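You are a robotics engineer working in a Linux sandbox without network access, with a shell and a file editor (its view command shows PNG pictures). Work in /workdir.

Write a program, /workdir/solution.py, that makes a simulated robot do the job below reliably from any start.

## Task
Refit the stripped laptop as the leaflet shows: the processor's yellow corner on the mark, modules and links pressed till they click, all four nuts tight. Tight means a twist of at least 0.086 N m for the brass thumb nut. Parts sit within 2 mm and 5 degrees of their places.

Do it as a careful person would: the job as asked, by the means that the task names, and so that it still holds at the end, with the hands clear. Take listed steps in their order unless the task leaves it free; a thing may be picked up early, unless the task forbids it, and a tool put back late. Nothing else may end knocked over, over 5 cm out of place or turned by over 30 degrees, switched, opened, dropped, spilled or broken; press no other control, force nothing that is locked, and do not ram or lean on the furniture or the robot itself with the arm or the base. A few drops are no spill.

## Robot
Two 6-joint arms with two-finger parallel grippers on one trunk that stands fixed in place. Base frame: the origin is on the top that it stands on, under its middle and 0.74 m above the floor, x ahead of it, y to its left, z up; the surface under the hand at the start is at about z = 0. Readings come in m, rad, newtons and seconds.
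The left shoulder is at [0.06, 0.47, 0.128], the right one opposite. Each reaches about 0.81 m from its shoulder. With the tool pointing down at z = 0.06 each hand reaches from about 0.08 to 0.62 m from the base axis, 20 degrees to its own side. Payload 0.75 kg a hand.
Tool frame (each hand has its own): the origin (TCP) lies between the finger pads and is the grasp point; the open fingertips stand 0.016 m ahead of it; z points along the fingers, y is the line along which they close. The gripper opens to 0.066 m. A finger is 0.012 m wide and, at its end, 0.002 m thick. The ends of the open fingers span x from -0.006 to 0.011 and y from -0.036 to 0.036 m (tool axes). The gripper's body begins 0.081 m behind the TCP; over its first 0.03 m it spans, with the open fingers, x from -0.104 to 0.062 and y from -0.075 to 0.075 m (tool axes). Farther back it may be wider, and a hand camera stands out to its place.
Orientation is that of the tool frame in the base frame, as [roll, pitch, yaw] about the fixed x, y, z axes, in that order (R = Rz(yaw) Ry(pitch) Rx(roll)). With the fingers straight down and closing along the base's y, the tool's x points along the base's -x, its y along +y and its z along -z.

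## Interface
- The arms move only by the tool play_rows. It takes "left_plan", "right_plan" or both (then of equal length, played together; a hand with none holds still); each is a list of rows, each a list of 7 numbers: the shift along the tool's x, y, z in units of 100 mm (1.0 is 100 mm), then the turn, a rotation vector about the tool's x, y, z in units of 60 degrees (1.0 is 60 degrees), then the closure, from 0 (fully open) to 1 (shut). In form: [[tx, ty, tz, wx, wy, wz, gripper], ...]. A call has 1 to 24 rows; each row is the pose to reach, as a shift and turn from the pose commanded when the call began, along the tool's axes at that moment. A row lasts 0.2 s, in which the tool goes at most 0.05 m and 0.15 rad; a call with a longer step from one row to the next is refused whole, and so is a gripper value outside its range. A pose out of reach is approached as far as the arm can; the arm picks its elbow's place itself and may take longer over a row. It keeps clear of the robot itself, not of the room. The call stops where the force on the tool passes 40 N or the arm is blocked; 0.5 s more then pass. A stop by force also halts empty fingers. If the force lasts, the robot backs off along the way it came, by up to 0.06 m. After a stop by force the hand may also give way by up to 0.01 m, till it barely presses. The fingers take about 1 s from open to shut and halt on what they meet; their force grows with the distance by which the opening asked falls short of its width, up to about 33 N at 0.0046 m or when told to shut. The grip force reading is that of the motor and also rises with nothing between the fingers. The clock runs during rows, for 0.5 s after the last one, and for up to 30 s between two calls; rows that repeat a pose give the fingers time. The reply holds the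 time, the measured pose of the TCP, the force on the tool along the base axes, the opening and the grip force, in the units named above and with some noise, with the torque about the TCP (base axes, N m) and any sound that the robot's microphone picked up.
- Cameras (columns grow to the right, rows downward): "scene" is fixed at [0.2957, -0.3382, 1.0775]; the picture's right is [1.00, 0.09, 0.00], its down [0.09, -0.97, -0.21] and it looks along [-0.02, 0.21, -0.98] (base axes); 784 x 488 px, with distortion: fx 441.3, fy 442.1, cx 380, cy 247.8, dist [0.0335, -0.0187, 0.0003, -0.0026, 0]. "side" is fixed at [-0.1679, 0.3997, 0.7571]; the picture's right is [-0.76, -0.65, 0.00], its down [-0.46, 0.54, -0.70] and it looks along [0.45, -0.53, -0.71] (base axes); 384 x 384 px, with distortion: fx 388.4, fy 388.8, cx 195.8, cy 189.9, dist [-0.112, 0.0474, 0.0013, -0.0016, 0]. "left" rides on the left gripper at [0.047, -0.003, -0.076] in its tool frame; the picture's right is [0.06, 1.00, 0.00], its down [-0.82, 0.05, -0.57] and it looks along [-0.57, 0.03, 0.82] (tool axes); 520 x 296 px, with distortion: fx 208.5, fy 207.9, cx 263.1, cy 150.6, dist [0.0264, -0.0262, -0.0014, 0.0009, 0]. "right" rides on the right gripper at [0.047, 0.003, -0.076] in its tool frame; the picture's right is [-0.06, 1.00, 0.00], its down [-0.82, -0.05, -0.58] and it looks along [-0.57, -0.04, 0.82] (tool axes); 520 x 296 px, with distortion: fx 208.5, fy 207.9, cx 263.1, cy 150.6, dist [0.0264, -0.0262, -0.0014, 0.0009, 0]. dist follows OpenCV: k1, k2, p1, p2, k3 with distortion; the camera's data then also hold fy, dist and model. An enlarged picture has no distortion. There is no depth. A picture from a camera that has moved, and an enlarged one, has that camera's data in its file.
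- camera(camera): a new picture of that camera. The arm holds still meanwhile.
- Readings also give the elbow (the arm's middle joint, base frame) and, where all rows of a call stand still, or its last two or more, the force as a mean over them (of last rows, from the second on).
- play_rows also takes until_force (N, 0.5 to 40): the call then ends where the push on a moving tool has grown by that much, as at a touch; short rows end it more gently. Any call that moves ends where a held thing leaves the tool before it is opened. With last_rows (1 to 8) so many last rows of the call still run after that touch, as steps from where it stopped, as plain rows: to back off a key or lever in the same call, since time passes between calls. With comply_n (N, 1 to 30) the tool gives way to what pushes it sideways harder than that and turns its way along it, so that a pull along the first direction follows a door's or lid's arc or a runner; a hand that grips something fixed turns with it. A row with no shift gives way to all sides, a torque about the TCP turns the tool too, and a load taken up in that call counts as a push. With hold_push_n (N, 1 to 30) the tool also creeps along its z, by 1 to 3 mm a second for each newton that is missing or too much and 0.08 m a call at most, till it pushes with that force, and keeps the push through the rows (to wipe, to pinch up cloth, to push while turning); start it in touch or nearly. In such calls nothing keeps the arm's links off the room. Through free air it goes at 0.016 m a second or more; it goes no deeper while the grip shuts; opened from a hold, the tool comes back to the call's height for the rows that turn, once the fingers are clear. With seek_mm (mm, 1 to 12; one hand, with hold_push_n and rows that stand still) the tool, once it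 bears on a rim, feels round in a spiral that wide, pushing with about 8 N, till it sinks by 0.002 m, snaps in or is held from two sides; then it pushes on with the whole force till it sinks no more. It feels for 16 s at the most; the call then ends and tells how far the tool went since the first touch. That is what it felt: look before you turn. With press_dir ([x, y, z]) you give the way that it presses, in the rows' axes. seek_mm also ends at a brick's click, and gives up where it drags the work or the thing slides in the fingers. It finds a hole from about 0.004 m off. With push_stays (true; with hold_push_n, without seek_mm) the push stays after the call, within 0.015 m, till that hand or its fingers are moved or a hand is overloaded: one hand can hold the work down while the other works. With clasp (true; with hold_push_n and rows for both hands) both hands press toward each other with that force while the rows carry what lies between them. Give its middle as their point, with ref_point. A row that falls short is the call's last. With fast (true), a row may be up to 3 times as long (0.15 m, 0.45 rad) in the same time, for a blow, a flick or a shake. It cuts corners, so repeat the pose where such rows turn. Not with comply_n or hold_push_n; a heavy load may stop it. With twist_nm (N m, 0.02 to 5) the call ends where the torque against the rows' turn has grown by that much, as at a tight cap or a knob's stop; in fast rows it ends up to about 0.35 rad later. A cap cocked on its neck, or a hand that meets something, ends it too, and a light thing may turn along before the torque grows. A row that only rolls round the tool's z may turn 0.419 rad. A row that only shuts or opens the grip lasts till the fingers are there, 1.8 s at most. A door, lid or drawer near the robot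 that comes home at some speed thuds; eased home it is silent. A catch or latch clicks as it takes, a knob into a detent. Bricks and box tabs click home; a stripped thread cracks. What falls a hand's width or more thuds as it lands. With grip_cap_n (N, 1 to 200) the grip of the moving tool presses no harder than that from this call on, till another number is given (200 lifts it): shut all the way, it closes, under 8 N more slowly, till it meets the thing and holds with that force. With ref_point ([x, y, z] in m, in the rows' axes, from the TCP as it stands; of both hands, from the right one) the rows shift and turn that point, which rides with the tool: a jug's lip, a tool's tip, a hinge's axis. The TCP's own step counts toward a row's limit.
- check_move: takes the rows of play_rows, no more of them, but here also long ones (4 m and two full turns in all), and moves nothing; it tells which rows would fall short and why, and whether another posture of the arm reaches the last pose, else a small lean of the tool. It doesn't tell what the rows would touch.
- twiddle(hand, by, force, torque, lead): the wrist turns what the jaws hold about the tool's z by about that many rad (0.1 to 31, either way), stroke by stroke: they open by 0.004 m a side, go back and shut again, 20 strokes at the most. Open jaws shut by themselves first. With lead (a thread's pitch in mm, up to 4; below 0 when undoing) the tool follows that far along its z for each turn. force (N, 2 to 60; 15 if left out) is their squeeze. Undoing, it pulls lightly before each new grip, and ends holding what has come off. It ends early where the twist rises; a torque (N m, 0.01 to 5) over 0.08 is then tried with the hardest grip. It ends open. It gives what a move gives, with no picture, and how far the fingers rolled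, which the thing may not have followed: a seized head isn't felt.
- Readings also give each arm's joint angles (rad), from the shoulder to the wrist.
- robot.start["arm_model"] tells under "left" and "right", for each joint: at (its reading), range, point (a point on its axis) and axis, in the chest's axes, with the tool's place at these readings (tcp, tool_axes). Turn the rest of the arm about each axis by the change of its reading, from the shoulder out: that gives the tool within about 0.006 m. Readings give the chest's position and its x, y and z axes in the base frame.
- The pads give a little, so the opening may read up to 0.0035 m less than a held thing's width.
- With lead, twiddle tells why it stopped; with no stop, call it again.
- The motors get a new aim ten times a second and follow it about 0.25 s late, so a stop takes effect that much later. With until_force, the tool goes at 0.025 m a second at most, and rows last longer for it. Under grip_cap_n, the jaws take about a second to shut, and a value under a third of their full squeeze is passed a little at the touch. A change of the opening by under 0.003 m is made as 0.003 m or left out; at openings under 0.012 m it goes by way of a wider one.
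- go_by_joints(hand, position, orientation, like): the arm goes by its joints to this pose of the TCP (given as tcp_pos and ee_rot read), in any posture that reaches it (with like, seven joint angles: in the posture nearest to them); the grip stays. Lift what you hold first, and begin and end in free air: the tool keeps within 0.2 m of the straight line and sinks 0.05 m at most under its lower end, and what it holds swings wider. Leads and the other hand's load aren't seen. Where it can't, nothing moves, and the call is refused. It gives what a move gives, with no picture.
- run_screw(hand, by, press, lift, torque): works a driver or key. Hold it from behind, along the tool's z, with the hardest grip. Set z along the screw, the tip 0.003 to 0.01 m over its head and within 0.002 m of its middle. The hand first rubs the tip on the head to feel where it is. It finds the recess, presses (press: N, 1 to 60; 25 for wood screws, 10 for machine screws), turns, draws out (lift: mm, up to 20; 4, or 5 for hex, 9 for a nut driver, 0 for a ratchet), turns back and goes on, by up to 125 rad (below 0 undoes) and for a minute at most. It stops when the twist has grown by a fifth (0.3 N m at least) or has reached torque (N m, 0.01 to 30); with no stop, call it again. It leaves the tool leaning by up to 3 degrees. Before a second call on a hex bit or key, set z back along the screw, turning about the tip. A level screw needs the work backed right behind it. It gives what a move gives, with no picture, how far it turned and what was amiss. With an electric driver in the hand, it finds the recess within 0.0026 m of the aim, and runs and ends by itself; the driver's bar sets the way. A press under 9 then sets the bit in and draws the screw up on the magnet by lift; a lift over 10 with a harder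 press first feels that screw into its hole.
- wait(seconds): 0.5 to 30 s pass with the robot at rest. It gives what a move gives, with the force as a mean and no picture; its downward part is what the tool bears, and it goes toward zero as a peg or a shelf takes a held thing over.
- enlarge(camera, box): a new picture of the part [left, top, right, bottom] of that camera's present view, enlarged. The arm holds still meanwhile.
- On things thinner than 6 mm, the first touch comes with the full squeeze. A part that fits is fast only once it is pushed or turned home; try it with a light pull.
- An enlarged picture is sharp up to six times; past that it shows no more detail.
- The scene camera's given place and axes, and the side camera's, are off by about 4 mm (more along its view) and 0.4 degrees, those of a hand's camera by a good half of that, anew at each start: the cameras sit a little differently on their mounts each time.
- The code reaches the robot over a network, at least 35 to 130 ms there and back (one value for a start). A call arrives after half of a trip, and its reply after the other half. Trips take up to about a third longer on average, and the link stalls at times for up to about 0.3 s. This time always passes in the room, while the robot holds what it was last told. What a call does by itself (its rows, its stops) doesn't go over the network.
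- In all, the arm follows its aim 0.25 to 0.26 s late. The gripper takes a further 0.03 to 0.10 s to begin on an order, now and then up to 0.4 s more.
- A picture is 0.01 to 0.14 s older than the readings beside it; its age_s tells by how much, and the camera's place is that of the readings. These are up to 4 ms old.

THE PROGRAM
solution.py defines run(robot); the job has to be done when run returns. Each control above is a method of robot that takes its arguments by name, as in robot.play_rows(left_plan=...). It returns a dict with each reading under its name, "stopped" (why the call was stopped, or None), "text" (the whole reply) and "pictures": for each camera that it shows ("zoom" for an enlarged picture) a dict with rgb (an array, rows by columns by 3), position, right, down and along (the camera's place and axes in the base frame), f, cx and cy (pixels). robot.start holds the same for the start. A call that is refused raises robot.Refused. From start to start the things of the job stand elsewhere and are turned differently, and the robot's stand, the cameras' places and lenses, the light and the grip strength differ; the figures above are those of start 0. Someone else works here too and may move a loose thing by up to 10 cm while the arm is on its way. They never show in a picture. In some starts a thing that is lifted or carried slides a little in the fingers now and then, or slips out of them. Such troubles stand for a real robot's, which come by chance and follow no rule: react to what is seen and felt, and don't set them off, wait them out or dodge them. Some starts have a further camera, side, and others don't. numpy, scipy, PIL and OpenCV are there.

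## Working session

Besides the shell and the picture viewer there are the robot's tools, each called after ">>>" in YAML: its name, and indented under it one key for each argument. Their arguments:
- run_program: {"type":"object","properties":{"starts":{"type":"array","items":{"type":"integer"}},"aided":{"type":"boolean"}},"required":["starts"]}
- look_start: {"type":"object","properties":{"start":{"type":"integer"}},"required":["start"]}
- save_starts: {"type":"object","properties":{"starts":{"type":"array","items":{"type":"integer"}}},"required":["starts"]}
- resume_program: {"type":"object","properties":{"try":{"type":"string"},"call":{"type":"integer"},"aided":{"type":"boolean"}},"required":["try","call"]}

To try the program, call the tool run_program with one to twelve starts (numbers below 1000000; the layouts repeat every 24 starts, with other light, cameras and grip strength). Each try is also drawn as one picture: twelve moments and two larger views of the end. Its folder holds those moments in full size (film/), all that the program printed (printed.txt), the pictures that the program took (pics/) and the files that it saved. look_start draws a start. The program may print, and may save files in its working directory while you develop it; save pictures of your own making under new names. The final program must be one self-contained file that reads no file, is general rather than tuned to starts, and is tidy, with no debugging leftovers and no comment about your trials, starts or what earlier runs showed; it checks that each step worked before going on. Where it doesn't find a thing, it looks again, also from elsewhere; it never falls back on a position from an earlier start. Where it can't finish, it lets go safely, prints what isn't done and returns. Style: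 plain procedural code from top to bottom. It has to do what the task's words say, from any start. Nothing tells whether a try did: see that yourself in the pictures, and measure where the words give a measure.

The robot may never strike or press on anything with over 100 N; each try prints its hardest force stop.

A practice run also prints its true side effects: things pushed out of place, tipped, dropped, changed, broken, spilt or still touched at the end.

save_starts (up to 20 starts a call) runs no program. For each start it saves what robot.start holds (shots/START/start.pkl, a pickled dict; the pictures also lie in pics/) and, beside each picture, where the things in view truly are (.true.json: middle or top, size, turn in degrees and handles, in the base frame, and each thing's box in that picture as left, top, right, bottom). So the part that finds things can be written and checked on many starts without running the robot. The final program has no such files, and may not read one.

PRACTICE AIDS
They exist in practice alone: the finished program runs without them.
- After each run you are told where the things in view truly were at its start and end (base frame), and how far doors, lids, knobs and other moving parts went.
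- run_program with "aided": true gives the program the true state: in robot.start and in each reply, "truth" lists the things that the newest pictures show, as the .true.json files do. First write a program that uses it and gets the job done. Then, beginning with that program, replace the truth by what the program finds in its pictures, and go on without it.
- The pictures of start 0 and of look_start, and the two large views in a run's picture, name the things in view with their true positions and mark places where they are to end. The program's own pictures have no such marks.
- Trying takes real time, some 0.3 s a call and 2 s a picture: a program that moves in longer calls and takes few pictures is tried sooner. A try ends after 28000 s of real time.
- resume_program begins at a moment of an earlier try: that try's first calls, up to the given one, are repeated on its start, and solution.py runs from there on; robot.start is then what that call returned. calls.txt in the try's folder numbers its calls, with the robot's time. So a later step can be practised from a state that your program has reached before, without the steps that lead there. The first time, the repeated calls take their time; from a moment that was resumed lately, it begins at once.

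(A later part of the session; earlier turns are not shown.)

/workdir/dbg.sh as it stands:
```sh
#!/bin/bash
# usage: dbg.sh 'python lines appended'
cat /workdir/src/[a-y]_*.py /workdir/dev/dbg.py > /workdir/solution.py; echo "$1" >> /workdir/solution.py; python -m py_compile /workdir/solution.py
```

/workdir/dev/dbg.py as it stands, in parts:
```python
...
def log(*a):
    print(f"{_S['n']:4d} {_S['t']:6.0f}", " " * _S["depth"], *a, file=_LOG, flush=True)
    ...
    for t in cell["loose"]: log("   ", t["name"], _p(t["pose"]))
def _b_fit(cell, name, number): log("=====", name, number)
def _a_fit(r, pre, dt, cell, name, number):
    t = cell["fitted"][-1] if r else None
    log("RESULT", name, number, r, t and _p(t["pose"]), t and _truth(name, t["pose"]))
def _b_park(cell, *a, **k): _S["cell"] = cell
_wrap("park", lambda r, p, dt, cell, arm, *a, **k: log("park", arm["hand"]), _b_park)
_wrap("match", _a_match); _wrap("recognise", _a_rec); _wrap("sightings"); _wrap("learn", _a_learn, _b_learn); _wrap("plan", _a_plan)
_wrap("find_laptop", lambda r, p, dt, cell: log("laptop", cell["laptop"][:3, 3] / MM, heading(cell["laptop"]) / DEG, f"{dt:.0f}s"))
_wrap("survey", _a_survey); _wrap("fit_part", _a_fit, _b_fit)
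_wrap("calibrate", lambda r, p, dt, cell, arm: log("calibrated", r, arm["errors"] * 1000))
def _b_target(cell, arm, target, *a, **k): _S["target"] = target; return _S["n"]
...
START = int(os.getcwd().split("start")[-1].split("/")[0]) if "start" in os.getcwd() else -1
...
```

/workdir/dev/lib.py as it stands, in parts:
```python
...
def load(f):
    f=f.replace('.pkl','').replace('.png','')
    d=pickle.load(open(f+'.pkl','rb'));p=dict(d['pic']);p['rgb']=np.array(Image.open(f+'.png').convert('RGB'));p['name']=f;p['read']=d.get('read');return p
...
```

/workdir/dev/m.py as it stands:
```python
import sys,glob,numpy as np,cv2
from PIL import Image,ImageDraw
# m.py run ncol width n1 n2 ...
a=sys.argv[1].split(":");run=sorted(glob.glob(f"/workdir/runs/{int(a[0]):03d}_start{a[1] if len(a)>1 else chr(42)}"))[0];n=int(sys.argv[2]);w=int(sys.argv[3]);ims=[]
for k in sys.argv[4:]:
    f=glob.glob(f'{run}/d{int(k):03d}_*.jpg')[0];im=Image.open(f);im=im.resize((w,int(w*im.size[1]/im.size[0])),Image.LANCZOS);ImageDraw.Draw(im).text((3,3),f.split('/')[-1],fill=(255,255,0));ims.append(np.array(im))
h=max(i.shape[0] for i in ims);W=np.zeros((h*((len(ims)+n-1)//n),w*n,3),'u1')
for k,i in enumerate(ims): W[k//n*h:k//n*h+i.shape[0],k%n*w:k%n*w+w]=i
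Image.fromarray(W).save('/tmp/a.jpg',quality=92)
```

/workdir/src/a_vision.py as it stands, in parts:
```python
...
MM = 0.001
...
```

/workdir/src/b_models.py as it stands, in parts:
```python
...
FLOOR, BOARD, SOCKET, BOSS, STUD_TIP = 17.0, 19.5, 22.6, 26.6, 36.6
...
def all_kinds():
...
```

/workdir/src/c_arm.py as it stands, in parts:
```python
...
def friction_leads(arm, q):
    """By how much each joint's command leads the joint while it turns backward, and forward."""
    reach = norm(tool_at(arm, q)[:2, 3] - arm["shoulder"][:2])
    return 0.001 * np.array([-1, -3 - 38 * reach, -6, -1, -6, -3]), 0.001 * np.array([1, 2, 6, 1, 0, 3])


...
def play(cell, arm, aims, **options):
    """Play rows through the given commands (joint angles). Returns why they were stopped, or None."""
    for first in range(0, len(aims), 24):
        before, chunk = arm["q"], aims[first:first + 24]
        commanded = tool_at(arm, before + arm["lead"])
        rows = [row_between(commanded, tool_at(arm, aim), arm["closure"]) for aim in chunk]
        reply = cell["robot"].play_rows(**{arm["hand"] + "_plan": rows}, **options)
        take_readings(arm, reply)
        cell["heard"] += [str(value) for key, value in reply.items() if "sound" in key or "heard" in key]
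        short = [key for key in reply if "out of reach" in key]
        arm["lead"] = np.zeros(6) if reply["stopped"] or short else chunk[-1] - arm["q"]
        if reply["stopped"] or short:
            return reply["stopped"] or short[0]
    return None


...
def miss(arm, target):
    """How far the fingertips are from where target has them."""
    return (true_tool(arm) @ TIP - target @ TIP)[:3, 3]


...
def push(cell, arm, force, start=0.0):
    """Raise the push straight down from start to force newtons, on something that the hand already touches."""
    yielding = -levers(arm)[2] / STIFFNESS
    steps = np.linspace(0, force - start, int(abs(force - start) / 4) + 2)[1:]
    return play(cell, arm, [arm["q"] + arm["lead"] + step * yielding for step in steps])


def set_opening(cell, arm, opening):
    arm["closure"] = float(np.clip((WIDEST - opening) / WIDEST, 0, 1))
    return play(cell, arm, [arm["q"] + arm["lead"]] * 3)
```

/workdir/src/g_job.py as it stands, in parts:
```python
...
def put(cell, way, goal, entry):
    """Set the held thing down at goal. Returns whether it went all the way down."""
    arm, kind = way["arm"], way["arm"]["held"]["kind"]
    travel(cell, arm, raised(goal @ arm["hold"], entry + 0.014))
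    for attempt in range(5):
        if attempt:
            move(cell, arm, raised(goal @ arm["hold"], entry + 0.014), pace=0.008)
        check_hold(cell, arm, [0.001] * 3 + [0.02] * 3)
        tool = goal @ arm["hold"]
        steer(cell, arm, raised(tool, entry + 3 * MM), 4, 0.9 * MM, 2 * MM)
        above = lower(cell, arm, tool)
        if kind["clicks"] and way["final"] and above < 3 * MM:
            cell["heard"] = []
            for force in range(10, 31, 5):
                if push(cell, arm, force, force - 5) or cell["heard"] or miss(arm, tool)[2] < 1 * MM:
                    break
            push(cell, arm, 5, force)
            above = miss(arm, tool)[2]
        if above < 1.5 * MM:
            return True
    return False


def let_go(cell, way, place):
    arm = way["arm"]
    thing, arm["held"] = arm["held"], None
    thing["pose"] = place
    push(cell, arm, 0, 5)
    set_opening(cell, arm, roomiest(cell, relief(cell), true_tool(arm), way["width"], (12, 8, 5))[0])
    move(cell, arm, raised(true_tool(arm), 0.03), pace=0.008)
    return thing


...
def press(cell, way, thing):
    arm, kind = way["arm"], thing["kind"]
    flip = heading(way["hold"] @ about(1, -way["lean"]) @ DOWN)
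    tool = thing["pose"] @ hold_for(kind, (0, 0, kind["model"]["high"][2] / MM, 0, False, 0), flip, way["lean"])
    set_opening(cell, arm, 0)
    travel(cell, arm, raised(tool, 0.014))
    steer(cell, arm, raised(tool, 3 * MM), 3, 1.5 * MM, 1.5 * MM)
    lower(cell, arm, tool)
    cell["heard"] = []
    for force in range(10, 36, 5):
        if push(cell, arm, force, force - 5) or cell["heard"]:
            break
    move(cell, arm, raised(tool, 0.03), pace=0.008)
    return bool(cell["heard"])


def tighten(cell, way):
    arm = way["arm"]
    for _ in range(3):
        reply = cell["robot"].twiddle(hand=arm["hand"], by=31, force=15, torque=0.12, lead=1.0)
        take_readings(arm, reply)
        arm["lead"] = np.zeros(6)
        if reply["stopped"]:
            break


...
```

View /tmp/b.jpg

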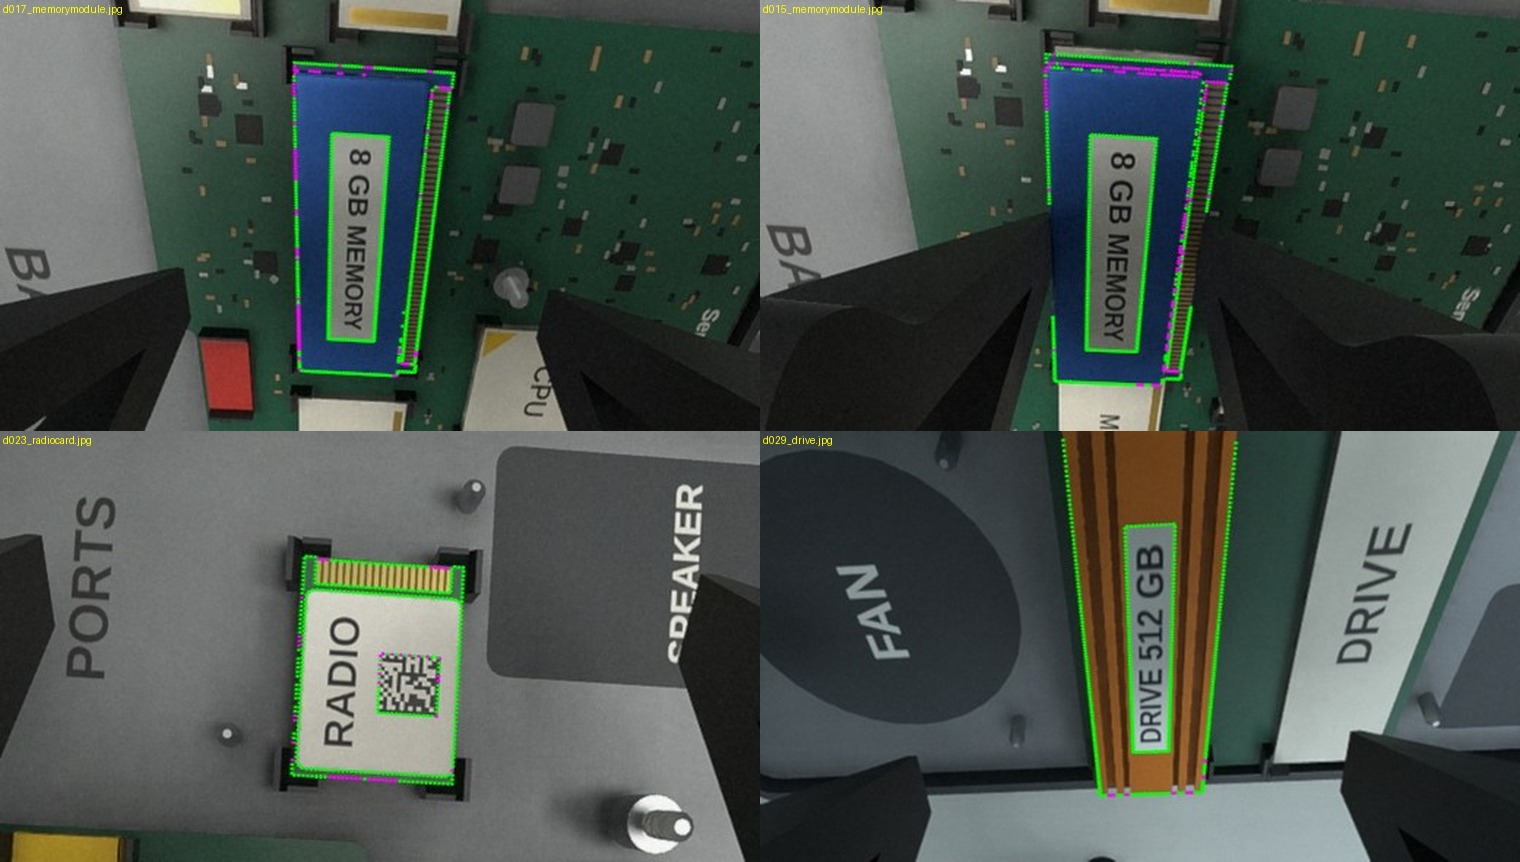

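View /tmp/a.jpg

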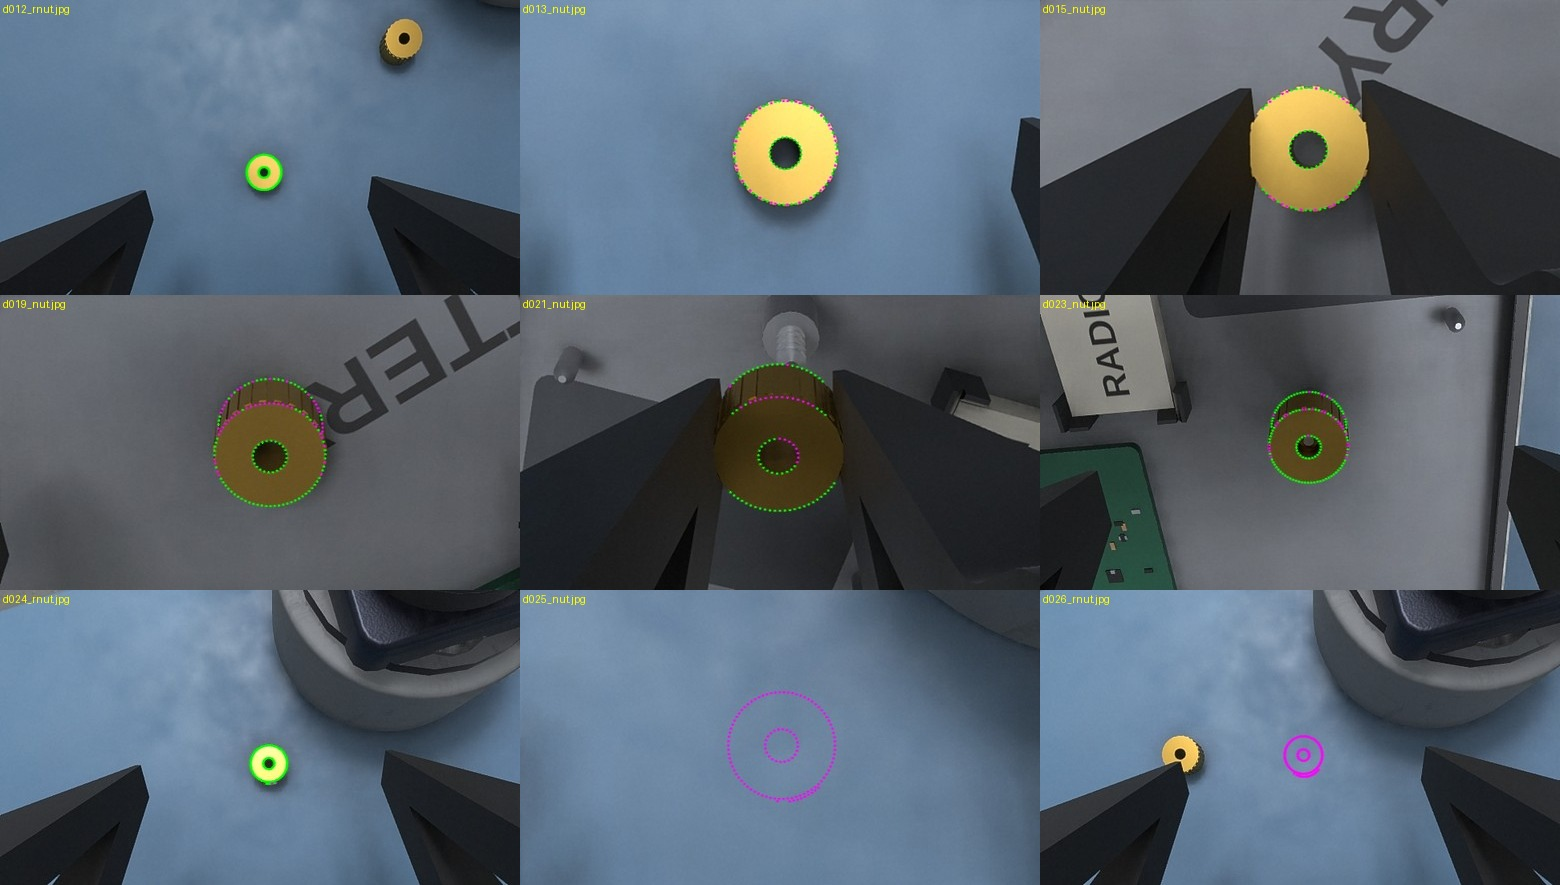

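```bash
cd /workdir
python - <<'EOF'
def sub(f,a,b):
    s=open(f).read();assert a in s,(f,a);open(f,'w').write(s.replace(a,b))
sub('src/c_arm.py','''def set_opening''','''def relax(cell, arm):
    """Take all push off the hand, where it is."""
    return play(cell, arm, [arm["q"] + np.mean(friction_leads(arm, arm["q"]), axis=0)] * 2)


def set_opening''')
sub('src/c_arm.py','''[str(value) for key, value in reply.items() if "sound" in key or "heard" in key]''','''[reply["heard"]] if "heard" in reply else []''')
G='src/g_job.py'
sub(G,'''    push(cell, arm, 0, 5)
''','''    relax(cell, arm)
''')
sub(G,'''            for force in range(10, 31, 5):
                if push(cell, arm, force, force - 5) or cell["heard"] or miss(arm, tool)[2] < 1 * MM:
                    break
            push(cell, arm, 5, force)
            above = miss(arm, tool)[2]
''','''            for force in range(10, 46, 5):
                if push(cell, arm, force, force - 5) or cell["heard"]:
                    break
            return bool(cell["heard"])
''')
sub(G,"for force in range(10, 36, 5):","for force in range(10, 46, 5):")
sub(G,"lead=1.0","lead=0.7")
D='dev/dbg.py'
sub(D,'''def _b_fit(cell, name, number): log("=====", name, number)''','''def _b_fit(cell, name, number):
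    log("=====", name, number); _S["cell"] = cell
    _dump(cell)
def _dump(cell):
    pickle.dump({k: v for k, v in cell.items() if k != "robot"}, open(f"cell{_S['n']}.pkl", "wb"))
def _load(robot, path):
    cell = pickle.load(open("/workdir/runs/" + path, "rb")); cell["robot"] = robot; _S["cell"] = cell
    _S["n"] = int(path.split("cell")[1][:-4]); fresh = all_kinds()
    for name, kind in cell["kinds"].items(): kind.update(fresh[name])
    return cell''')
EOF
./dbg.sh '
def tighten(cell, way):
    arm=way["arm"];relax(cell,arm)
    def twist(step,n,**k):
        for i in range(n):
            r=play(cell,arm,[arm["q"]+arm["lead"]+[0,0,0,0,0,step]],**k)
            log("twist",r,f"q6 {arm[chr(113)][5]*1000:.1f}",arm["lead"]*1000,_S["rep"][arm["hand"]+"_moment"],cell["heard"])
            if cell["heard"] or r: break
    for _ in range(4):
        reply = cell["robot"].twiddle(hand=arm["hand"], by=31, force=15, torque=0.12, lead=0.7)
        take_readings(arm, reply); arm["lead"] = np.zeros(6); log(reply["text"][-150:].replace("\n","|"),arm["opening"],_p(true_tool(arm)),arm["q"])
        if reply["stopped"]: break
    _dump(cell)
    set_opening(cell,arm,0);cell["heard"]=[]
    twist(0.005,12);twist(0.015,40)
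    relax(cell,arm)
ORDER={14:[("memory module",0),("drive",0),("red link",0)],3:[("battery",0),("nut",2)],5:[("processor",0),("heat sink",0),("nut",0)]}.get(START,ORDER)'
```

```text
(no output)
```

>>> run_program:
  starts: [14,3,5]
  aided: true

```text
start 14: the program ran to its end; ended at 243 s after 211 calls; force stops 1, the hardest at 42 N; side effects: none; picture: runs/021_start14/film.png
truly, at the start (base frame, m): blower fan middle [0.352, 0.205, 0.014], turned -77.0 degrees; blue marked speaker middle [0.22, 0.239, 0.014], turned -63.0 degrees; blower fan middle [0.398, -0.259, 0.014], turned 100.0 degrees; red marked speaker middle [0.236, -0.256, 0.014], turned 9.0 degrees; processor middle [0.381, -0.356, 0.017], turned -90.0 degrees; copper heat sink middle [0.464, -0.041, 0.017], turned -90.0 degrees; purple port board middle [0.306, -0.355, 0.02], turned -90.0 degrees; flat battery middle [0.474, 0.259, 0.015], turned -90.0 degrees; memory module middle [0.393, 0.289, 0.018], turned -90.0 degrees; solid state drive middle [0.473, -0.281, 0.019], turned -90.0 degrees; memory module middle [0.331, 0.289, 0.018], turned -90.0 degrees; solid state drive middle [0.473, -0.396, 0.019], turned -90.0 degrees; radio card middle [0.269, 0.289, 0.018], turned -90.0 degrees; yellow link middle [0.54, -0.415, 0.004], turned 18.0 degrees; red link middle [0.239, -0.453, 0.012], turned -34.0 degrees; brass thumb nut middle [0.159, 0.063, 0.005], turned -5.0 degrees
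truly, at the end (base frame, m): blower fan middle [0.352, 0.205, 0.014], turned -77.0 degrees; blue marked speaker middle [0.22, 0.239, 0.014], turned -63.0 degrees; blower fan middle [0.398, -0.259, 0.014], turned 100.0 degrees; red marked speaker middle [0.236, -0.256, 0.014], turned 9.0 degrees; processor middle [0.381, -0.356, 0.017], turned -90.0 degrees; copper heat sink middle [0.464, -0.041, 0.017], turned -90.0 degrees; purple port board middle [0.306, -0.355, 0.02], turned -90.0 degrees; flat battery middle [0.474, 0.259, 0.015], turned -90.0 degrees; memory module middle [0.393, 0.289, 0.018], turned -90.0 degrees; solid state drive middle [0.32, 0.078, 0.027], turned -90.0 degrees; memory module middle [0.316, -0.001, 0.025], turned -90.0 degrees; solid state drive middle [0.473, -0.396, 0.019], turned -90.0 degrees; radio card middle [0.269, 0.289, 0.018], turned -90.0 degrees; yellow link middle [0.54, -0.415, 0.004], turned 18.0 degrees; red link middle [0.239, -0.453, 0.012], turned -34.0 degrees; brass thumb nut middle [0.159, 0.063, 0.005], turned -5.0 degrees
Not done: red link

start 3: the program ran to its end; ended at 419 s after 241 calls; force stops 0; side effects: none; picture: runs/021_start3/film.png
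truly, at the start (base frame, m): blower fan middle [0.394, 0.191, 0.014], turned -90.0 degrees; blue marked speaker middle [0.188, 0.22, 0.015], turned -31.0 degrees; blower fan middle [0.213, -0.38, 0.014], turned 158.0 degrees; red marked speaker middle [0.159, -0.256, 0.011], turned -82.0 degrees; processor middle [0.381, -0.356, 0.017], turned -90.0 degrees; copper heat sink middle [0.464, -0.041, 0.017], turned -90.0 degrees; purple port board middle [0.306, -0.355, 0.02], turned -90.0 degrees; flat battery middle [0.474, 0.259, 0.015], turned -90.0 degrees; memory module middle [0.393, 0.289, 0.018], turned -90.0 degrees; solid state drive middle [0.473, -0.281, 0.019], turned -90.0 degrees; memory module middle [0.331, 0.289, 0.018], turned -90.0 degrees; solid state drive middle [0.473, -0.396, 0.019], turned -90.0 degrees; radio card middle [0.269, 0.289, 0.018], turned -90.0 degrees; yellow link middle [0.384, -0.293, 0.012], turned -3.0 degrees; red link middle [0.5, -0.269, 0.012], turned 155.0 degrees; brass thumb nut middle [0.12, 0.176, 0.005], turned -94.0 degrees
truly, at the end (base frame, m): blower fan middle [0.394, 0.191, 0.014], turned -90.0 degrees; blue marked speaker middle [0.187, 0.22, 0.015], turned -30.0 degrees; blower fan middle [0.213, -0.38, 0.014], turned 158.0 degrees; red marked speaker middle [0.159, -0.256, 0.011], turned -82.0 degrees; processor middle [0.381, -0.356, 0.017], turned -90.0 degrees; copper heat sink middle [0.464, -0.041, 0.017], turned -90.0 degrees; purple port board middle [0.306, -0.355, 0.02], turned -90.0 degrees; flat battery middle [0.241, -0.042, 0.024], turned -90.0 degrees; memory module middle [0.393, 0.289, 0.018], turned -90.0 degrees; solid state drive middle [0.473, -0.281, 0.019], turned -90.0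 degrees; memory module middle [0.331, 0.289, 0.018], turned -90.0 degrees; solid state drive middle [0.473, -0.396, 0.019], turned -90.0 degrees; radio card middle [0.269, 0.289, 0.018], turned -90.0 degrees; yellow link middle [0.384, -0.293, 0.012], turned -3.0 degrees; red link middle [0.5, -0.269, 0.012], turned 155.0 degrees; brass thumb nut middle [0.12, 0.176, 0.005], turned -94.0 degrees

start 5: the program crashed; ended at 317 s after 242 calls; force stops 0; side effects: ws nut is still touched; picture: runs/021_start5/film.png
truly, at the start (base frame, m): blower fan middle [0.448, 0.193, 0.014], turned -146.0 degrees; blue marked speaker middle [0.293, 0.177, 0.014], turned -90.0 degrees; blower fan middle [0.309, -0.489, 0.011], turned 175.0 degrees; red marked speaker middle [0.238, -0.25, 0.014], turned -64.0 degrees; processor middle [0.381, -0.356, 0.017], turned -90.0 degrees; copper heat sink middle [0.464, -0.041, 0.017], turned -90.0 degrees; purple port board middle [0.306, -0.355, 0.02], turned -90.0 degrees; flat battery middle [0.542, 0.301, 0.013], turned -169.0 degrees; memory module middle [0.393, 0.289, 0.018], turned -90.0 degrees; solid state drive middle [0.473, -0.281, 0.019], turned -90.0 degrees; memory module middle [0.331, 0.289, 0.018], turned -90.0 degrees; solid state drive middle [0.473, -0.396, 0.019], turned -90.0 degrees; radio card middle [0.269, 0.289, 0.018], turned -90.0 degrees; yellow link middle [0.214, -0.404, 0.012], turned 112.0 degrees; red link middle [0.538, -0.466, 0.004], turned 132.0 degrees; brass thumb nut middle [0.07, 0.15, 0.005], turned 121.0 degrees
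truly, at the end (base frame, m): blower fan middle [0.448, 0.193, 0.014], turned -146.0 degrees; blue marked speaker middle [0.293, 0.177, 0.014], turned -90.0 degrees; blower fan middle [0.309, -0.49, 0.011], turned 175.0 degrees; red marked speaker middle [0.238, -0.25, 0.014], turned -64.0 degrees; processor middle [0.367, -0.042, 0.025], turned -90.0 degrees; copper heat sink middle [0.379, -0.042, 0.027], turned -91.0 degrees; purple port board middle [0.306, -0.355, 0.02], turned -90.0 degrees; flat battery middle [0.543, 0.301, 0.013], turned -169.0 degrees; memory module middle [0.393, 0.289, 0.018], turned -90.0 degrees; solid state drive middle [0.473, -0.281, 0.019], turned -90.0 degrees; memory module middle [0.331, 0.289, 0.018], turned -90.0 degrees; solid state drive middle [0.473, -0.396, 0.019], turned -90.0 degrees; radio card middle [0.269, 0.289, 0.018], turned -90.0 degrees; yellow link middle [0.214, -0.404, 0.012], turned 112.0 degrees; red link middle [0.538, -0.466, 0.004], turned 132.0 degrees; brass thumb nut middle [0.07, 0.15, 0.005], turned 121.0 degrees
Traceback (most recent call last):
  File "solution.py", line 1387, in run
    try: _run(_Proxy(robot))
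         ~~~~^^^^^^^^^^^^^^^
  File "solution.py", line 1266, in run
    if not fit_part(cell, name, number):
           ~~~~~~~~^^^^^^^^^^^^^^^^^^^^
  File "solution.py", line 1318, in outer
    try: r = inner(*a, **k)
             ~~~~~^^^^^^^^^
  File "solution.py", line 1241, in fit_part
    tighten(cell, way)
    ~~~~~~~^^^^^^^^^^^
  File "solution.py", line 1409, in tighten
    relax(cell,arm)
    ~~~~~^^^^^^^^^^
  File "solution.py", line 676, in relax
    return play(cell, arm, [arm["q"] + np.mean(friction_leads(arm, arm["q"]), axis=0)] * 2)
  File "solution.py", line 1318, in outer
    try: r = inner(*a, **k)
             ~~~~~^^^^^^^^^
  File "solution.py", line 594, in play
    reply = cell["robot"].play_rows(**{arm["hand"] + "_plan": rows}, **options)
  File "solution.py", line 1290, in call
    rep = getattr(s.r, name)(**k)
Refused: row 1 steps farther than a row can; nothing moved
```

```bash
cd /workdir/runs && F='travel|spot|check_hold|opening 66|inspect|learn|twiddle|park|recognise'; sed -n '/=====/,$p' 021_start14/log.txt | grep -v -E "$F" | cut -c1-170; sed -n '/=====/,$p' 021_start3/log.txt | grep -v -E "$F" | cut -c1-260 | awk '!/twist None/ || (++n<14) || n%4==0'
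```

```text
  29     67  ===== memory module 0
  30     67   plan memory module [-330.1 25.6 17.2 h0.2 t2.1] left lean 0 cost 0.2 final True open 46 hold [ 2.4  0.  15. ] goal [-40.0 11.0 22.6 h0.0 t0.0] 0s
  36     78   plan memory module [-330.2 22.8 13.9 h-0.1 t0.2] left lean 0 cost 0.0 final True open 46 hold [ 2.4  0.  15. ] goal [-40.0 11.0 22.6 h0.0 t0.0] 0s
  38     80    match memorymodule [-330.1 22.6 13.8 h-0.1 t0.2] s0.84 d [ 0.1 -0.2 -0.1][-0.4 -0.1 -0. ] d013_memorymodule
  39     82    opening 46.0 -> 46.0 grip 0.1
  44     86    steer True 5 off [-0.5  0.2  0.2] rot [-0.1 -0.1 -0.2] F [ 0.2 -0.4  2.3]
  45     87    opening 0.0 -> 28.8 grip 33.0
  46     89   take -> True
  50     93     match memorymodule [-40.9 10.5 38.5 h0.0 t1.1] s0.77 d [ 0.3 -0.4  0.9][0.7 0.6 0.1] d015_memorymodule
  60    102    steer True 10 off [-1.6  0.2  0.5] rot [0.  0.1 0.1] F [-1.9  2.5  1.3]
  64    106    lower 4 off [-0.5 -1.   3. ] rot [-0.1 -0.1  0.1] F [ 0.2  0.  10.4]
  65    107    push 10 None off [-0.5 -1.   2.9] rot [-0.1 -0.2 -0.1] F [ 0.5  0.  14.9] []
  66    108    push 15 None off [-0.5 -1.   2.8] rot [-0.4 -0.1  0.1] F [-1.   1.  17.4] []
  67    109    push 20 None off [-0.6 -1.   2.7] rot [-0.4 -0.1  0.1] F [-3.4  4.1 22. ] []
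  68    110    push 25 None off [-0.6 -1.   2.6] rot [-0.5 -0.1  0.2] F [-2.5  0.4 28.5] []
  69    111    push 30 None off [-0.6 -1.   2.5] rot [-0.5  0.   0.3] F [-2.1  2.6 33.4] []
  70    112      REPLY play_rows stopped in row 2 (left hand): the force on the tool passed its limit at 42 N (the readings are from after the stop); the commanded pose i
  70    112    push 35 stopped in row 2 (left hand): the force on the tool passed its limit at 42 N (the readings are from after the stop); the commanded pose is now the 
  70    112   put -> False
  72    115   opening 42.0 -> 41.8 grip 0.0
  76    118    match memorymodule [-40.0 11.3 24.2 h-0.0 t0.9] s0.85 d [0.  0.3 1.6][ 0.8  0.2 -0. ] d017_memorymodule
  77    121    opening 0.0 -> 0.0 grip 22.3
  81    124    steer True 3 off [-0.  1. -1.] rot [-0.1 -0.1 -0.2] F [ 1.4 -1.4  1.3]
  85    128    lower 4 off [ 0.1  0.1 -0.5] rot [-0.1 -0.2 -0.1] F [-0.8  1.  11.1]
  86    129    push 10 None off [-0.   0.1 -0.7] rot [-0.1 -0.1 -0.2] F [-3.5  6.7 13.9] []
  87    130      REPLY play_rows None {'heard': 'snap'}
  87    130    push 15 None off [-0.5  0.6 -1.7] rot [ 0.   0.  -0.2] F [-0.4  1.6 20.9] ['snap']
  88    132   press -> True
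  91    134    match memorymodule [-39.8 11.1 22.6 h-0.1 t1.3] s0.86 d [ 0.1 -0.2 -1.6][ 0.4 -0.3 -0. ] d019_memorymodule
  91    134  RESULT memory module 0 True [-39.8 11.1 22.6 h-0.1 t1.3] truth [316.  -1.  25.] z[0.023, 0.028] yaw -90.0 tilt 0
  91    134  ===== drive 0
  95    134   plan drive [241.9 170.6 9.1 h-0.6 t2.0] right lean -20 cost 0.7 final True open 38 hold [-2.6  0.  20.1] goal [-119.0 15.0 22.6 h0.0 t0.0] 1s
 101    146   plan drive [238.5 168.2 14.2 h0.0 t0.7] right lean -20 cost 0.5 final True open 38 hold [-2.6  0.  20.1] goal [-119.0 15.0 22.6 h0.0 t0.0] 0s
 103    148    match drive [238.5 168.2 14.7 h0.1 t0.7] s0.85 d [-0.   0.   0.4][0. 0. 0.] d021_drive
 104    149    opening 38.0 -> 38.1 grip 0.0
 109    154    steer True 5 off [ 0.1  0.7 -0.4] rot [-0.1  0.1  0.1] F [-1.6 -0.2  0.9]
 110    156    opening 0.0 -> 21.1 grip 33.3
 111    157   take -> True
 115    161     match drive [-119.4 21.9 43.0 h0.1 t0.9] s0.73 d [-0.2 -0.1 -0.2][-0.1  0.2  0.1] d023_drive
 124    170    steer True 9 off [-0.1  0.7  0.9] rot [0.1 0.1 0. ] F [-2.7 -5.4 -1. ]
 126    171    lower 2 off [0.6 2.3 6.6] rot [ 0.2 -0.3  0. ] F [ 1.1 -0.1  1. ]
 129    172     match drive [-122.1 14.8 38.6 h0.4 t0.5] s0.76 d [ 0.1 -0.   0.1][-0.1 -0.1 -0. ] d025_drive
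 139    181    steer True 10 off [ 1.4 -0.6  0.3] rot [-0.1  0.   0.2] F [-5.1 -8.4 -0.8]
 141    183    lower 2 off [0.6 0.4 5.3] rot [-0.  -0.1  0.1] F [-0.6 -1.7  1.4]
 144    184     match drive [-120.2 18.4 38.9 h-0.1 t0.7] s0.76 d [-0.  0. -0.][ 0.1  0.1 -0. ] d027_drive
 148    188    steer True 4 off [-0.2  0.6  0.8] rot [0.3 0.  0.1] F [ 2.8  6.  -0.2]
 150    190    lower 2 off [0.2 1.5 6.6] rot [ 0.4 -0.3 -0.2] F [2.5 4.9 1.1]
 153    191     match drive [-121.9 16.4 40.6 h0.6 t0.5] s0.75 d [ 0. -0. -0.][-0.1 -0.  -0. ] d029_drive
 163    200    steer True 10 off [0.4 0.5 2.2] rot [ 0.1 -0.   0. ] F [-1.6 -3.4  0.1]
 164    200    lower 1 off [0.7 1.  8.4] rot [ 0.2 -0.3  0.1] F [-0.4 -1.4  0.5]
 167    202     match drive [-122.6 16.9 42.7 h0.4 t0.5] s0.75 d [-0.  0.  0.][ 0.  0. -0.] d031_drive
 173    207    steer True 6 off [-0.8  0.4  0.1] rot [-0.1 -0.2 -0.1] F [2.2 4.8 0.1]
 177    210    lower 4 off [-0.9  0.3  1.7] rot [ 0.1 -0.3  0. ] F [0.9 3.1 1.4]
 178    211    push 10 None off [-1.1 -0.7  1.3] rot [ 0.2  0.1 -0.1] F [-0.3  1.3  6.2] []
 179    212    push 15 None off [-1.3 -0.6  1. ] rot [ 0.6  0.4 -0.4] F [ 1.9  5.8 11. ] []
 180    214    push 20 None off [-1.5 -0.8  0.6] rot [ 1.3  0.9 -1.1] F [ 3.4 12.4 14.8] []
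 181    214      REPLY play_rows None {'heard': 'snap'}
 181    214    push 25 None off [-1.5 -0.2 -0.3] rot [ 1.5  0.9 -1.5] F [ 4.  14.1 17.7] ['snap']
 181    214   put -> True
 183    217   opening 34.0 -> 34.1 grip 0.1
 187    220    match drive [-118.6 15.0 23.2 h0.4 t0.6] s0.86 d [ 0.4 -0.   0.6][-0.  -0.6  0.4] d033_drive
 187    220  RESULT drive 0 True [-118.6 15.0 23.2 h0.4 t0.6] truth [320.  78.  27.] z[0.023, 0.031] yaw -90.0 tilt 0
 187    220  ===== red link 0
 188    220   plan red link [412.6 -65.6 5.0 h56.7 t1.8] right lean 10 cost 0.7 final True open 38 hold [ 0.   3.1 20.5] goal [0.0 -30.0 22.6 h0.0 t0.0] 0s
 193    227   plan red link [412.8 -64.9 7.1 h56.0 t4.8] right lean 10 cost 0.2 final True open 38 hold [ 0.   3.1 18.7] goal [0.0 -30.0 22.6 h0.0 t0.0] 0s
 195    229    match redlink [413.2 -65.4 8.4 h55.8 t9.0] s0.22 d [-0.1 -0.5  1.4][ 4.2 -0.5 -0.2] d035_redlink
 195    229   take -> False
 196    229   plan red link [412.8 -64.9 7.1 h56.0 t4.8] right lean 10 cost 0.2 final True open 38 hold [ 0.   3.1 18.7] goal [0.0 -30.0 22.6 h0.0 t0.0] 0s
 200    232   plan red link [412.4 -65.8 8.1 h-123.2 t10.6] right lean 10 cost 0.2 final True open 33 hold [-0.  -3.1 19.1] goal [0.0 -30.0 22.6 h0.0 t0.0] 0s
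 202    234    match redlink [413.2 -66.0 8.5 h-123.1 t11.4] s0.28 d [-0.3  0.7  0.6][-2.7  3.3  0.4] d037_redlink
 202    234   take -> False
 203    234   plan red link [412.4 -65.8 8.1 h-123.2 t10.6] right lean 10 cost 0.2 final True open 33 hold [-0.  -3.1 19.1] goal [0.0 -30.0 22.6 h0.0 t0.0] 0s
 207    237   plan red link [414.4 -64.8 9.5 h-125.4 t10.6] right lean 10 cost 0.2 final True open 38 hold [-0.  -3.1 18.7] goal [0.0 -30.0 22.6 h0.0 t0.0] 0s
 209    239    match redlink [413.1 -64.7 8.8 h-125.0 t13.5] s0.21 d [ 0.8 -1.  -0.7][-4.6 -2.3  0. ] d039_redlink
 209    239   take -> False
 209    239  RESULT red link 0 False None None
 211    243  END
  30     66  ===== battery 0
  32     66   plan battery [-298.6 162.7 9.8 h-0.2 t0.7] left lean -10 cost 0.3 final True open 66 hold [ 1.6  0.  24.1] goal [0.0 -70.0 17.0 h0.0 t0.0] 0s
  39     77   plan battery [-299.1 166.3 8.4 h-0.0 t1.1] left lean -10 cost 0.1 final True open 66 hold [ 1.6  0.  24.1] goal [0.0 -70.0 17.0 h0.0 t0.0] 0s
  41     79    match battery [-298.8 166.5 7.7 h-0.1 t0.8] s0.85 d [ 0.3  0.2 -0.7][ 0.2 -0.3 -0. ] d013_battery
  47     84    steer True 5 off [-0.2  0.3 -0.5] rot [-0.   0.2 -0.1] F [0.8 0.1 2.4]
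  48     86    opening 0.0 -> 51.6 grip 29.7
  49     88   take -> True
  53     92     match battery [-2.7 -69.7 38.8 h0.1 t0.5] s0.72 d [ 0.1 -0.   0.3][-0.  -0.4  0.2] d015_battery
  60     98    steer True 7 off [ 0.6 -0.3 -0.6] rot [ 0.1  0.2 -0.1] F [-1.6  6.  -2.9]
  65    102    lower 5 off [ 1.5 -1.5  7.4] rot [-0.2 -0.2 -0. ] F [-0.6  2.7  2.2]
  68    104     match battery [-2.6 -71.5 33.4 h0.0 t0.9] s0.70 d [ 0.1  0.  -0. ][ 0.4 -0.1 -0. ] d017_battery
  78    113    steer True 10 off [ 0.9 -1.2  3. ] rot [-0.2 -0.5 -0.2] F [ 1.1 -2.4 -0.6]
  79    113    lower 1 off [ 1.  -0.2 16. ] rot [-0.1 -0.3 -0.2] F [-0.4  3.5 -2.1]
  82    114     match battery [-1.6 -71.6 37.7 h-0.1 t0.7] s0.60 d [-0.3 -0.1  0.2][-0.5 -0.1 -0.1] d019_battery
  91    122    steer True 9 off [-0.2  0.2  0.4] rot [-0.1 -0.1  0.1] F [-1.8  4.8 -2.7]
  99    129    lower 8 off [ 0.7 -0.6  0.5] rot [-0.3 -0.1  0.1] F [ 1.3 -0.5  6.5]
  99    129   put -> True
 101    132   opening 63.4 -> 63.6 grip 0.0
 105    135    match battery [0.2 -70.2 17.3 h-0.1 t0.4] s0.82 d [ 0.2 -0.2  0.3][ 0.3  0.2 -0.1] d021_battery
 105    135  RESULT battery 0 True [0.2 -70.2 17.3 h-0.1 t0.4] truth [240. -41.  24.] z[0.017, 0.03] yaw -90.0 tilt 0
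 105    135  ===== nut 2
 106    135   plan nut [99.5 -223.4 9.8 h91.3 t0.6] right lean 28 cost 3.3 final False open 31 hold [ 5.8 -1.6 18.4] goal [65.0 -70.0 30.0 h40.0 t0.0] 6s
 112    151   plan nut [101.0 -221.9 2.3 h94.1 t1.4] right lean 28 cost 2.9 final False open 31 hold [ 5.8 -1.6 18.4] goal [35.0 -70.0 30.0 h40.0 t0.0] 4s
 114    157    match nut [100.6 -222.0 -0.0 h94.3 t1.2] s0.52 d [-0.1  0.5 -2.3][0.1 0.1 0.2] d023_nut
 115    159    opening 31.0 -> 31.0 grip 0.0
 120    163    steer True 5 off [-0.1  1.4  0.4] rot [-0.1  0.2 -0.2] F [-0.9  1.5  2.1]
 121    165    opening 0.0 -> 13.9 grip 29.9
 122    166   take -> True
 126    170     match nut [35.2 -62.1 43.0 h39.7 t1.3] s0.45 d [0.3 1.5 0.6][-0.3  0.1 -0.1] d025_nut
 133    177    steer True 7 off [-0.6 -0.5 -1.2] rot [0.1 0.  0.1] F [1.4 0.8 1.5]
 136    179    lower 3 off [-0.1  0.9  0.7] rot [-0.2  0.4  0.1] F [ 0.6 -1.3  7.5]
 136    179   put -> True
 138    183   opening 27.0 -> 26.8 grip 0.0
 142    186    match nut [34.8 -69.6 30.8 h40.2 t0.9] s0.56 d [0.1 0.4 0.8][-0.7  0.5  0.2] d027_nut
 143    186   plan nut [34.8 -69.6 30.8 h40.2 t0.9] right lean 0 cost 0.1 final True open 31 hold [ 0.  0. 19.] goal [101.0 -70.0 36.6 h20.0 t0.0] 1s
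 148    191   plan nut [33.6 -67.4 32.3 h39.7 t0.8] right lean 0 cost 0.0 final True open 31 hold [ 0.  0. 19.] goal [101.0 -70.0 36.6 h20.0 t0.0] 1s
 150    194    match nut [33.9 -67.8 32.3 h39.3 t0.3] s0.58 d [ 0.  -0.5  0.1][ 0.1 -0.5 -0.4] d029_nut
 151    196    opening 31.0 -> 30.7 grip 0.0
 157    200    steer True 6 off [-0.2 -0.  -0.1] rot [-0.   0.3  0.2] F [-0.8  0.3  1.2]
 158    202    opening 0.0 -> 13.0 grip 30.1
 159    204   take -> True
 163    206     match nut [102.9 -68.8 46.0 h20.0 t0.6] s0.52 d [-1.6 -0.1 -2.3][-0.3 -0.  -0.2] d031_nut
 172    214    steer True 9 off [ 0.4 -0.8 -0.1] rot [0.1 0.  0.4] F [ 0.  -1.5  1.3]
 176    218    lower 4 off [ 0.2  0.3 -0.7] rot [-0.3  0.1  0.1] F [-2.1 -3.  13.8]
 176    218   put -> True
 178    286   0.366, 0.4112]|chest position: [-0.0001, 0.0, 0.128]|chest axes: [[1.0, 0.0, 0.0], [0.0, 1.0, 0.0], [0.0, 0.0, 1.0]]|fingers rolled: 19.199|strokes: 7 0.0223 [100.0 -71.0 52.2 h129.6 t178.5] [ 1.1  0.2  1.9 -0.1  1.   2.6]
 179    361   es: [[1.0, 0.0, 0.0], [0.0, 1.0, 0.0], [0.0, 0.0, 1.0]]|fingers rolled: 18.431|strokes: 8|stopped: the twist at the wrist rose to the torque asked for 0.0223 [100.2 -70.2 47.7 h128.3 t178.4] [ 1.1  0.2  1.9 -0.1  1.   2.2]
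 180    363   opening 0.0 -> 13.3 grip 30.0
 181    364   twist None q6 2200.9 [-0.6 -0.4  0.6  1.1 -1.7 15.9] [-0.07, 0.07, 0.08] []
 182    364   twist None q6 2205.8 [-1.5 -1.2  1.6  3.  -3.3 16. ] [0.01, 0.2, 0.09] []
 183    365   twist None q6 2207.2 [ 0.2 -0.5  0.8 -0.5 -2.3 19.5] [-0.08, 0.03, 0.11] []
 184    366   twist None q6 2211.6 [ 0.4 -1.3  2.  -1.2 -3.7 20.1] [0.09, 0.12, 0.13] []
 185    367   twist None q6 2218.8 [-1.  -0.4  0.6  2.  -1.6 18. ] [0.09, 0.04, 0.06] []
 186    368   twist None q6 2223.0 [-1.2 -1.3  1.9  2.2 -3.6 18.7] [-0.14, 0.18, 0.13] []
 187    369   twist None q6 2226.1 [-1.3 -0.5  0.6  2.1 -2.  20.6] [-0.03, 0.18, 0.14] []
 188    370   twist None q6 2228.7 [ 0.8 -0.6  1.  -2.2 -2.2 23. ] [-0.07, 0.0, 0.09] []
 189    371   twist None q6 2233.8 [-0.3 -1.3  1.9 -0.3 -3.8 22.9] [-0.03, 0.22, 0.1] []
 190    372   twist None q6 2241.6 [-0.7 -1.   1.5  0.6 -3.2 20.1] [-0.04, 0.2, 0.08] []
 191    372   twist None q6 2244.4 [ 0.8 -1.5  1.9 -2.8 -3.7 22.4] [-0.01, 0.17, 0.12] []
 192    373   twist None q6 2254.2 [-1.4 -0.4  0.5  2.2 -1.8 17.5] [-0.02, 0.08, 0.07] []
 193    374   twist None q6 2257.5 [-0.5 -0.  -0.4  0.4 -0.2 29.2] [-0.22, 0.24, 0.16] []
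 196    377   twist None q6 2297.9 [-0.8 -1.   1.1  0.8 -2.5 33.8] [-0.17, 0.23, 0.19] []
 200    380   twist None q6 2361.4 [-2.  -0.1 -0.4  3.1 -0.6 30.3] [-0.07, -0.04, 0.21] []
 204    383   twist None q6 2416.8 [-0.8 -0.7  0.7  0.4 -2.1 34.9] [-0.24, 0.16, 0.24] []
 208    387   twist None q6 2487.0 [-1.1 -0.4  0.2  0.1 -0.7 24.8] [-0.04, 0.15, 0.17] []
 212    390   twist None q6 2539.5 [-0.3 -0.3 -0.3 -1.4 -0.2 32.2] [-0.05, 0.0, 0.23] []
 216    394   twist None q6 2600.0 [-0.1 -0.8  0.5 -2.  -1.5 31.8] [0.06, -0.02, 0.2] []
 220    397   twist None q6 2661.7 [ 0.4 -0.1 -0.2 -3.6 -0.7 30.1] [0.04, 0.08, 0.16] []
 224    400   twist None q6 2732.4 [-1.8 -0.5  0.3  1.1 -1.1 19.3] [0.07, 0.1, 0.11] []
 228    404   twist None q6 2797.3 [-0.4 -0.5  0.4 -2.1 -1.1 14.4] [0.03, 0.06, 0.06] []
 232    407   twist None q6 2860.6 [-2.3 -0.8  1.9  0.4 -3.5 11.2] [-0.02, 0.15, 0.1] []
 235    411   opening 27.0 -> 26.8 grip 0.0
 239    415    match nut [100.6 -70.2 30.9 h20.2 t0.7] s0.61 d [-0.4 -0.1 -5.7][0.4 0.6 0.2] d033_nut
 239    415  RESULT nut 2 True [100.6 -70.2 30.9 h20.2 t0.7] truth [120. 176.   5.] z[0.0, 0.009] yaw -94.0 tilt 0
 241    419  END
```

```bash
cd /workdir/runs && F='travel|spot|check_hold|opening 66|inspect|learn|twiddle|park|recognise'; sed -n '/===== heat/,$p' 021_start5/log.txt | grep -v -E "$F" | cut -c1-260 | awk '!/twist None/ || (++n<4) || n%12==0' | head -50
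```

```text
  80    119  ===== heat sink 0
  81    119   plan heat sink [1.0 145.9 9.7 h-0.0 t0.0] right lean 20 cost 0.3 final True open 36 hold [ 3.9  4.  29.8] goal [0.0 62.0 17.0 h0.0 t0.0] 0s
  86    125   plan heat sink [2.1 144.9 7.0 h0.1 t0.2] right lean 20 cost 0.2 final True open 36 hold [ 3.9  4.  29.8] goal [0.0 62.0 17.0 h0.0 t0.0] 0s
  88    127    match heatsink [1.8 144.8 6.6 h0.1 t0.2] s0.76 d [-0.3 -0.  -0.5][0.2 0.  0. ] d021_heatsink
  89    129    opening 35.5 -> 36.0 grip 0.1
  94    133    steer True 5 off [ 0.  -0.6 -0. ] rot [ 0.1  0.1 -0. ] F [1.1 1.  2.1]
  95    135    opening 0.0 -> 19.1 grip 30.9
  96    136   take -> True
 100    139     match heatsink [0.3 63.2 45.7 h-0.2 t0.2] s0.75 d [-1.6  0.2  0.4][ 0.2 -0.2  0.1] d023_heatsink
 107    145    steer True 7 off [-0.3  0.2 -1.1] rot [-0.  -0.1  0.1] F [ 1.1  1.1 -0.2]
 116    153    lower 9 off [ 0.9  0.9 -0.1] rot [-0.2  0.4 -0.1] F [ 0.9 -0.9 11.5]
 116    153   put -> True
 118    155   opening 31.5 -> 31.4 grip 0.1
 122    159    match heatsink [-0.3 61.6 17.5 h0.0 t0.2] s0.79 d [-0.3 -0.4  0.5][-0.1  0.2  0. ] d025_heatsink
 122    159  RESULT heat sink 0 True [-0.3 61.6 17.5 h0.0 t0.2] truth [379. -40.  27.] z[0.017, 0.036] yaw -90.0 tilt 0
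 122    159  ===== nut 0
 123    159   plan nut [-8.1 -174.8 7.8 h87.7 t1.3] right lean 20 cost 3.0 final False open 31 hold [ 3.7 -1.  19. ] goal [35.0 -70.0 17.0 h40.0 t0.0] 4s
 128    169   plan nut [-13.4 -172.8 2.3 h90.7 t1.0] right lean 20 cost 2.8 final False open 31 hold [ 3.7 -1.  19. ] goal [65.0 -70.0 17.0 h40.0 t0.0] 5s
 130    175    match nut [-13.9 -172.9 -0.3 h90.5 t1.0] s0.59 d [ 0.   0.5 -2.7][-0.1 -0.1 -0.1] d027_nut
 131    177    opening 31.0 -> 31.0 grip 0.2
 136    181    steer True 5 off [0.9 1.  0.6] rot [-0.2 -0.  -0.1] F [0.4 1.2 1.9]
 137    183    opening 0.0 -> 12.9 grip 30.6
 138    185   take -> True
 142    188     match nut [67.2 -68.9 35.8 h40.3 t0.7] s0.64 d [ 0.9  0.6 -0. ][-0.  -0.1 -0.1] d029_nut
 146    192    steer True 4 off [ 0.7 -0.4 -0.4] rot [ 0.  -0.   0.2] F [0.8 0.6 1.3]
 149    195    lower 3 off [0.4 0.7 0.6] rot [-0.1  0.4  0.1] F [-0.8 -3.9  9.9]
 149    195   put -> True
 151    197   opening 27.0 -> 27.1 grip 0.1
 155    201    match nut [65.7 -70.2 17.6 h39.8 t0.5] s0.64 d [ 0.4 -0.6  0.6][-0.3 -0.4 -0.2] d031_nut
 156    201   plan nut [65.7 -70.2 17.6 h39.8 t0.5] right lean 0 cost 0.1 final True open 31 hold [ 0.  0. 19.] goal [33.0 46.0 36.6 h20.0 t0.0] 1s
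 161    206   plan nut [65.1 -70.0 18.2 h40.8 t0.3] right lean 0 cost 0.0 final True open 31 hold [ 0.  0. 19.] goal [33.0 46.0 36.6 h20.0 t0.0] 1s
 163    208    match nut [65.0 -69.9 17.7 h40.4 t0.3] s0.58 d [-0.1  0.1 -0.5][-0.1  0.2 -0.4] d033_nut
 164    210    opening 31.0 -> 31.0 grip 0.2
 169    214    steer True 5 off [-0.2 -0.1  0.1] rot [-0.2  0.2  0.2] F [0.8 0.2 0.9]
 170    216    opening 0.0 -> 13.9 grip 31.2
 171    218   take -> True
 175    220     match nut [35.7 45.5 54.3 h19.6 t0.4] s0.55 d [-0.2 -0.8 -0.4][ 0.2 -0.1 -0.2] d035_nut
 182    226    steer True 7 off [-0.3  0.  -0.8] rot [ 0.2 -0.   0.1] F [-2.  -2.  -0.1]
 186    230    lower 4 off [ 0.7  1.  -3.3] rot [0.1 0.1 0.2] F [-0.1  0.7  2.2]
 186    230   put -> True
 188    272    0.1281]|chest axes: [[1.0, 0.0, 0.0], [0.0, 1.0, 0.0], [0.0, 0.0, 1.0]]|fingers rolled: 1.414|strokes: 4|stopped: the arm has no room for the strokes 0.0135 [32.2 46.4 48.7 h78.4 t178.7] [0.9 0.5 1.4 0.1 1.2 3.1]
 189    273   opening 0.0 -> 12.9 grip 31.4
 190    274   twist None q6 3061.0 [ 0.4 -0.5  0.8 -1.1 -0.4  5.8] [0.05, -0.08, 0.06] []
 191    275   twist None q6 3059.3 [ 1.3 -0.6  0.9 -3.3 -0.6 12.5] [0.07, -0.15, 0.0] []
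 192    275   twist None q6 3059.3 [ 1.3 -0.6  0.9 -3.3 -0.6 17.5] [0.05, -0.11, 0.03] []
 201    283   twist None q6 3061.4 [ 11.1   0.7  -2.4 -25.8   2.6  60.4] [-0.26, -0.16, 0.01] []
 213    293   twist None q6 3057.2 [ 28.7   4.5 -12.1 -69.6  13.8 244.6] [-0.29, -0.17, 0.06] []
 225    303   twist None q6 3058.3 [  47.5   11.5  -28.1 -116.9   30.7  423.5] [-0.15, -0.34, 0.04] []
 237    313   twist None q6 3059.7 [  67.    18.2  -45.8 -165.7   47.9  602.1] [-0.16, -0.11, 0.12] []
 242    316  Traceback (most recent call last):
```

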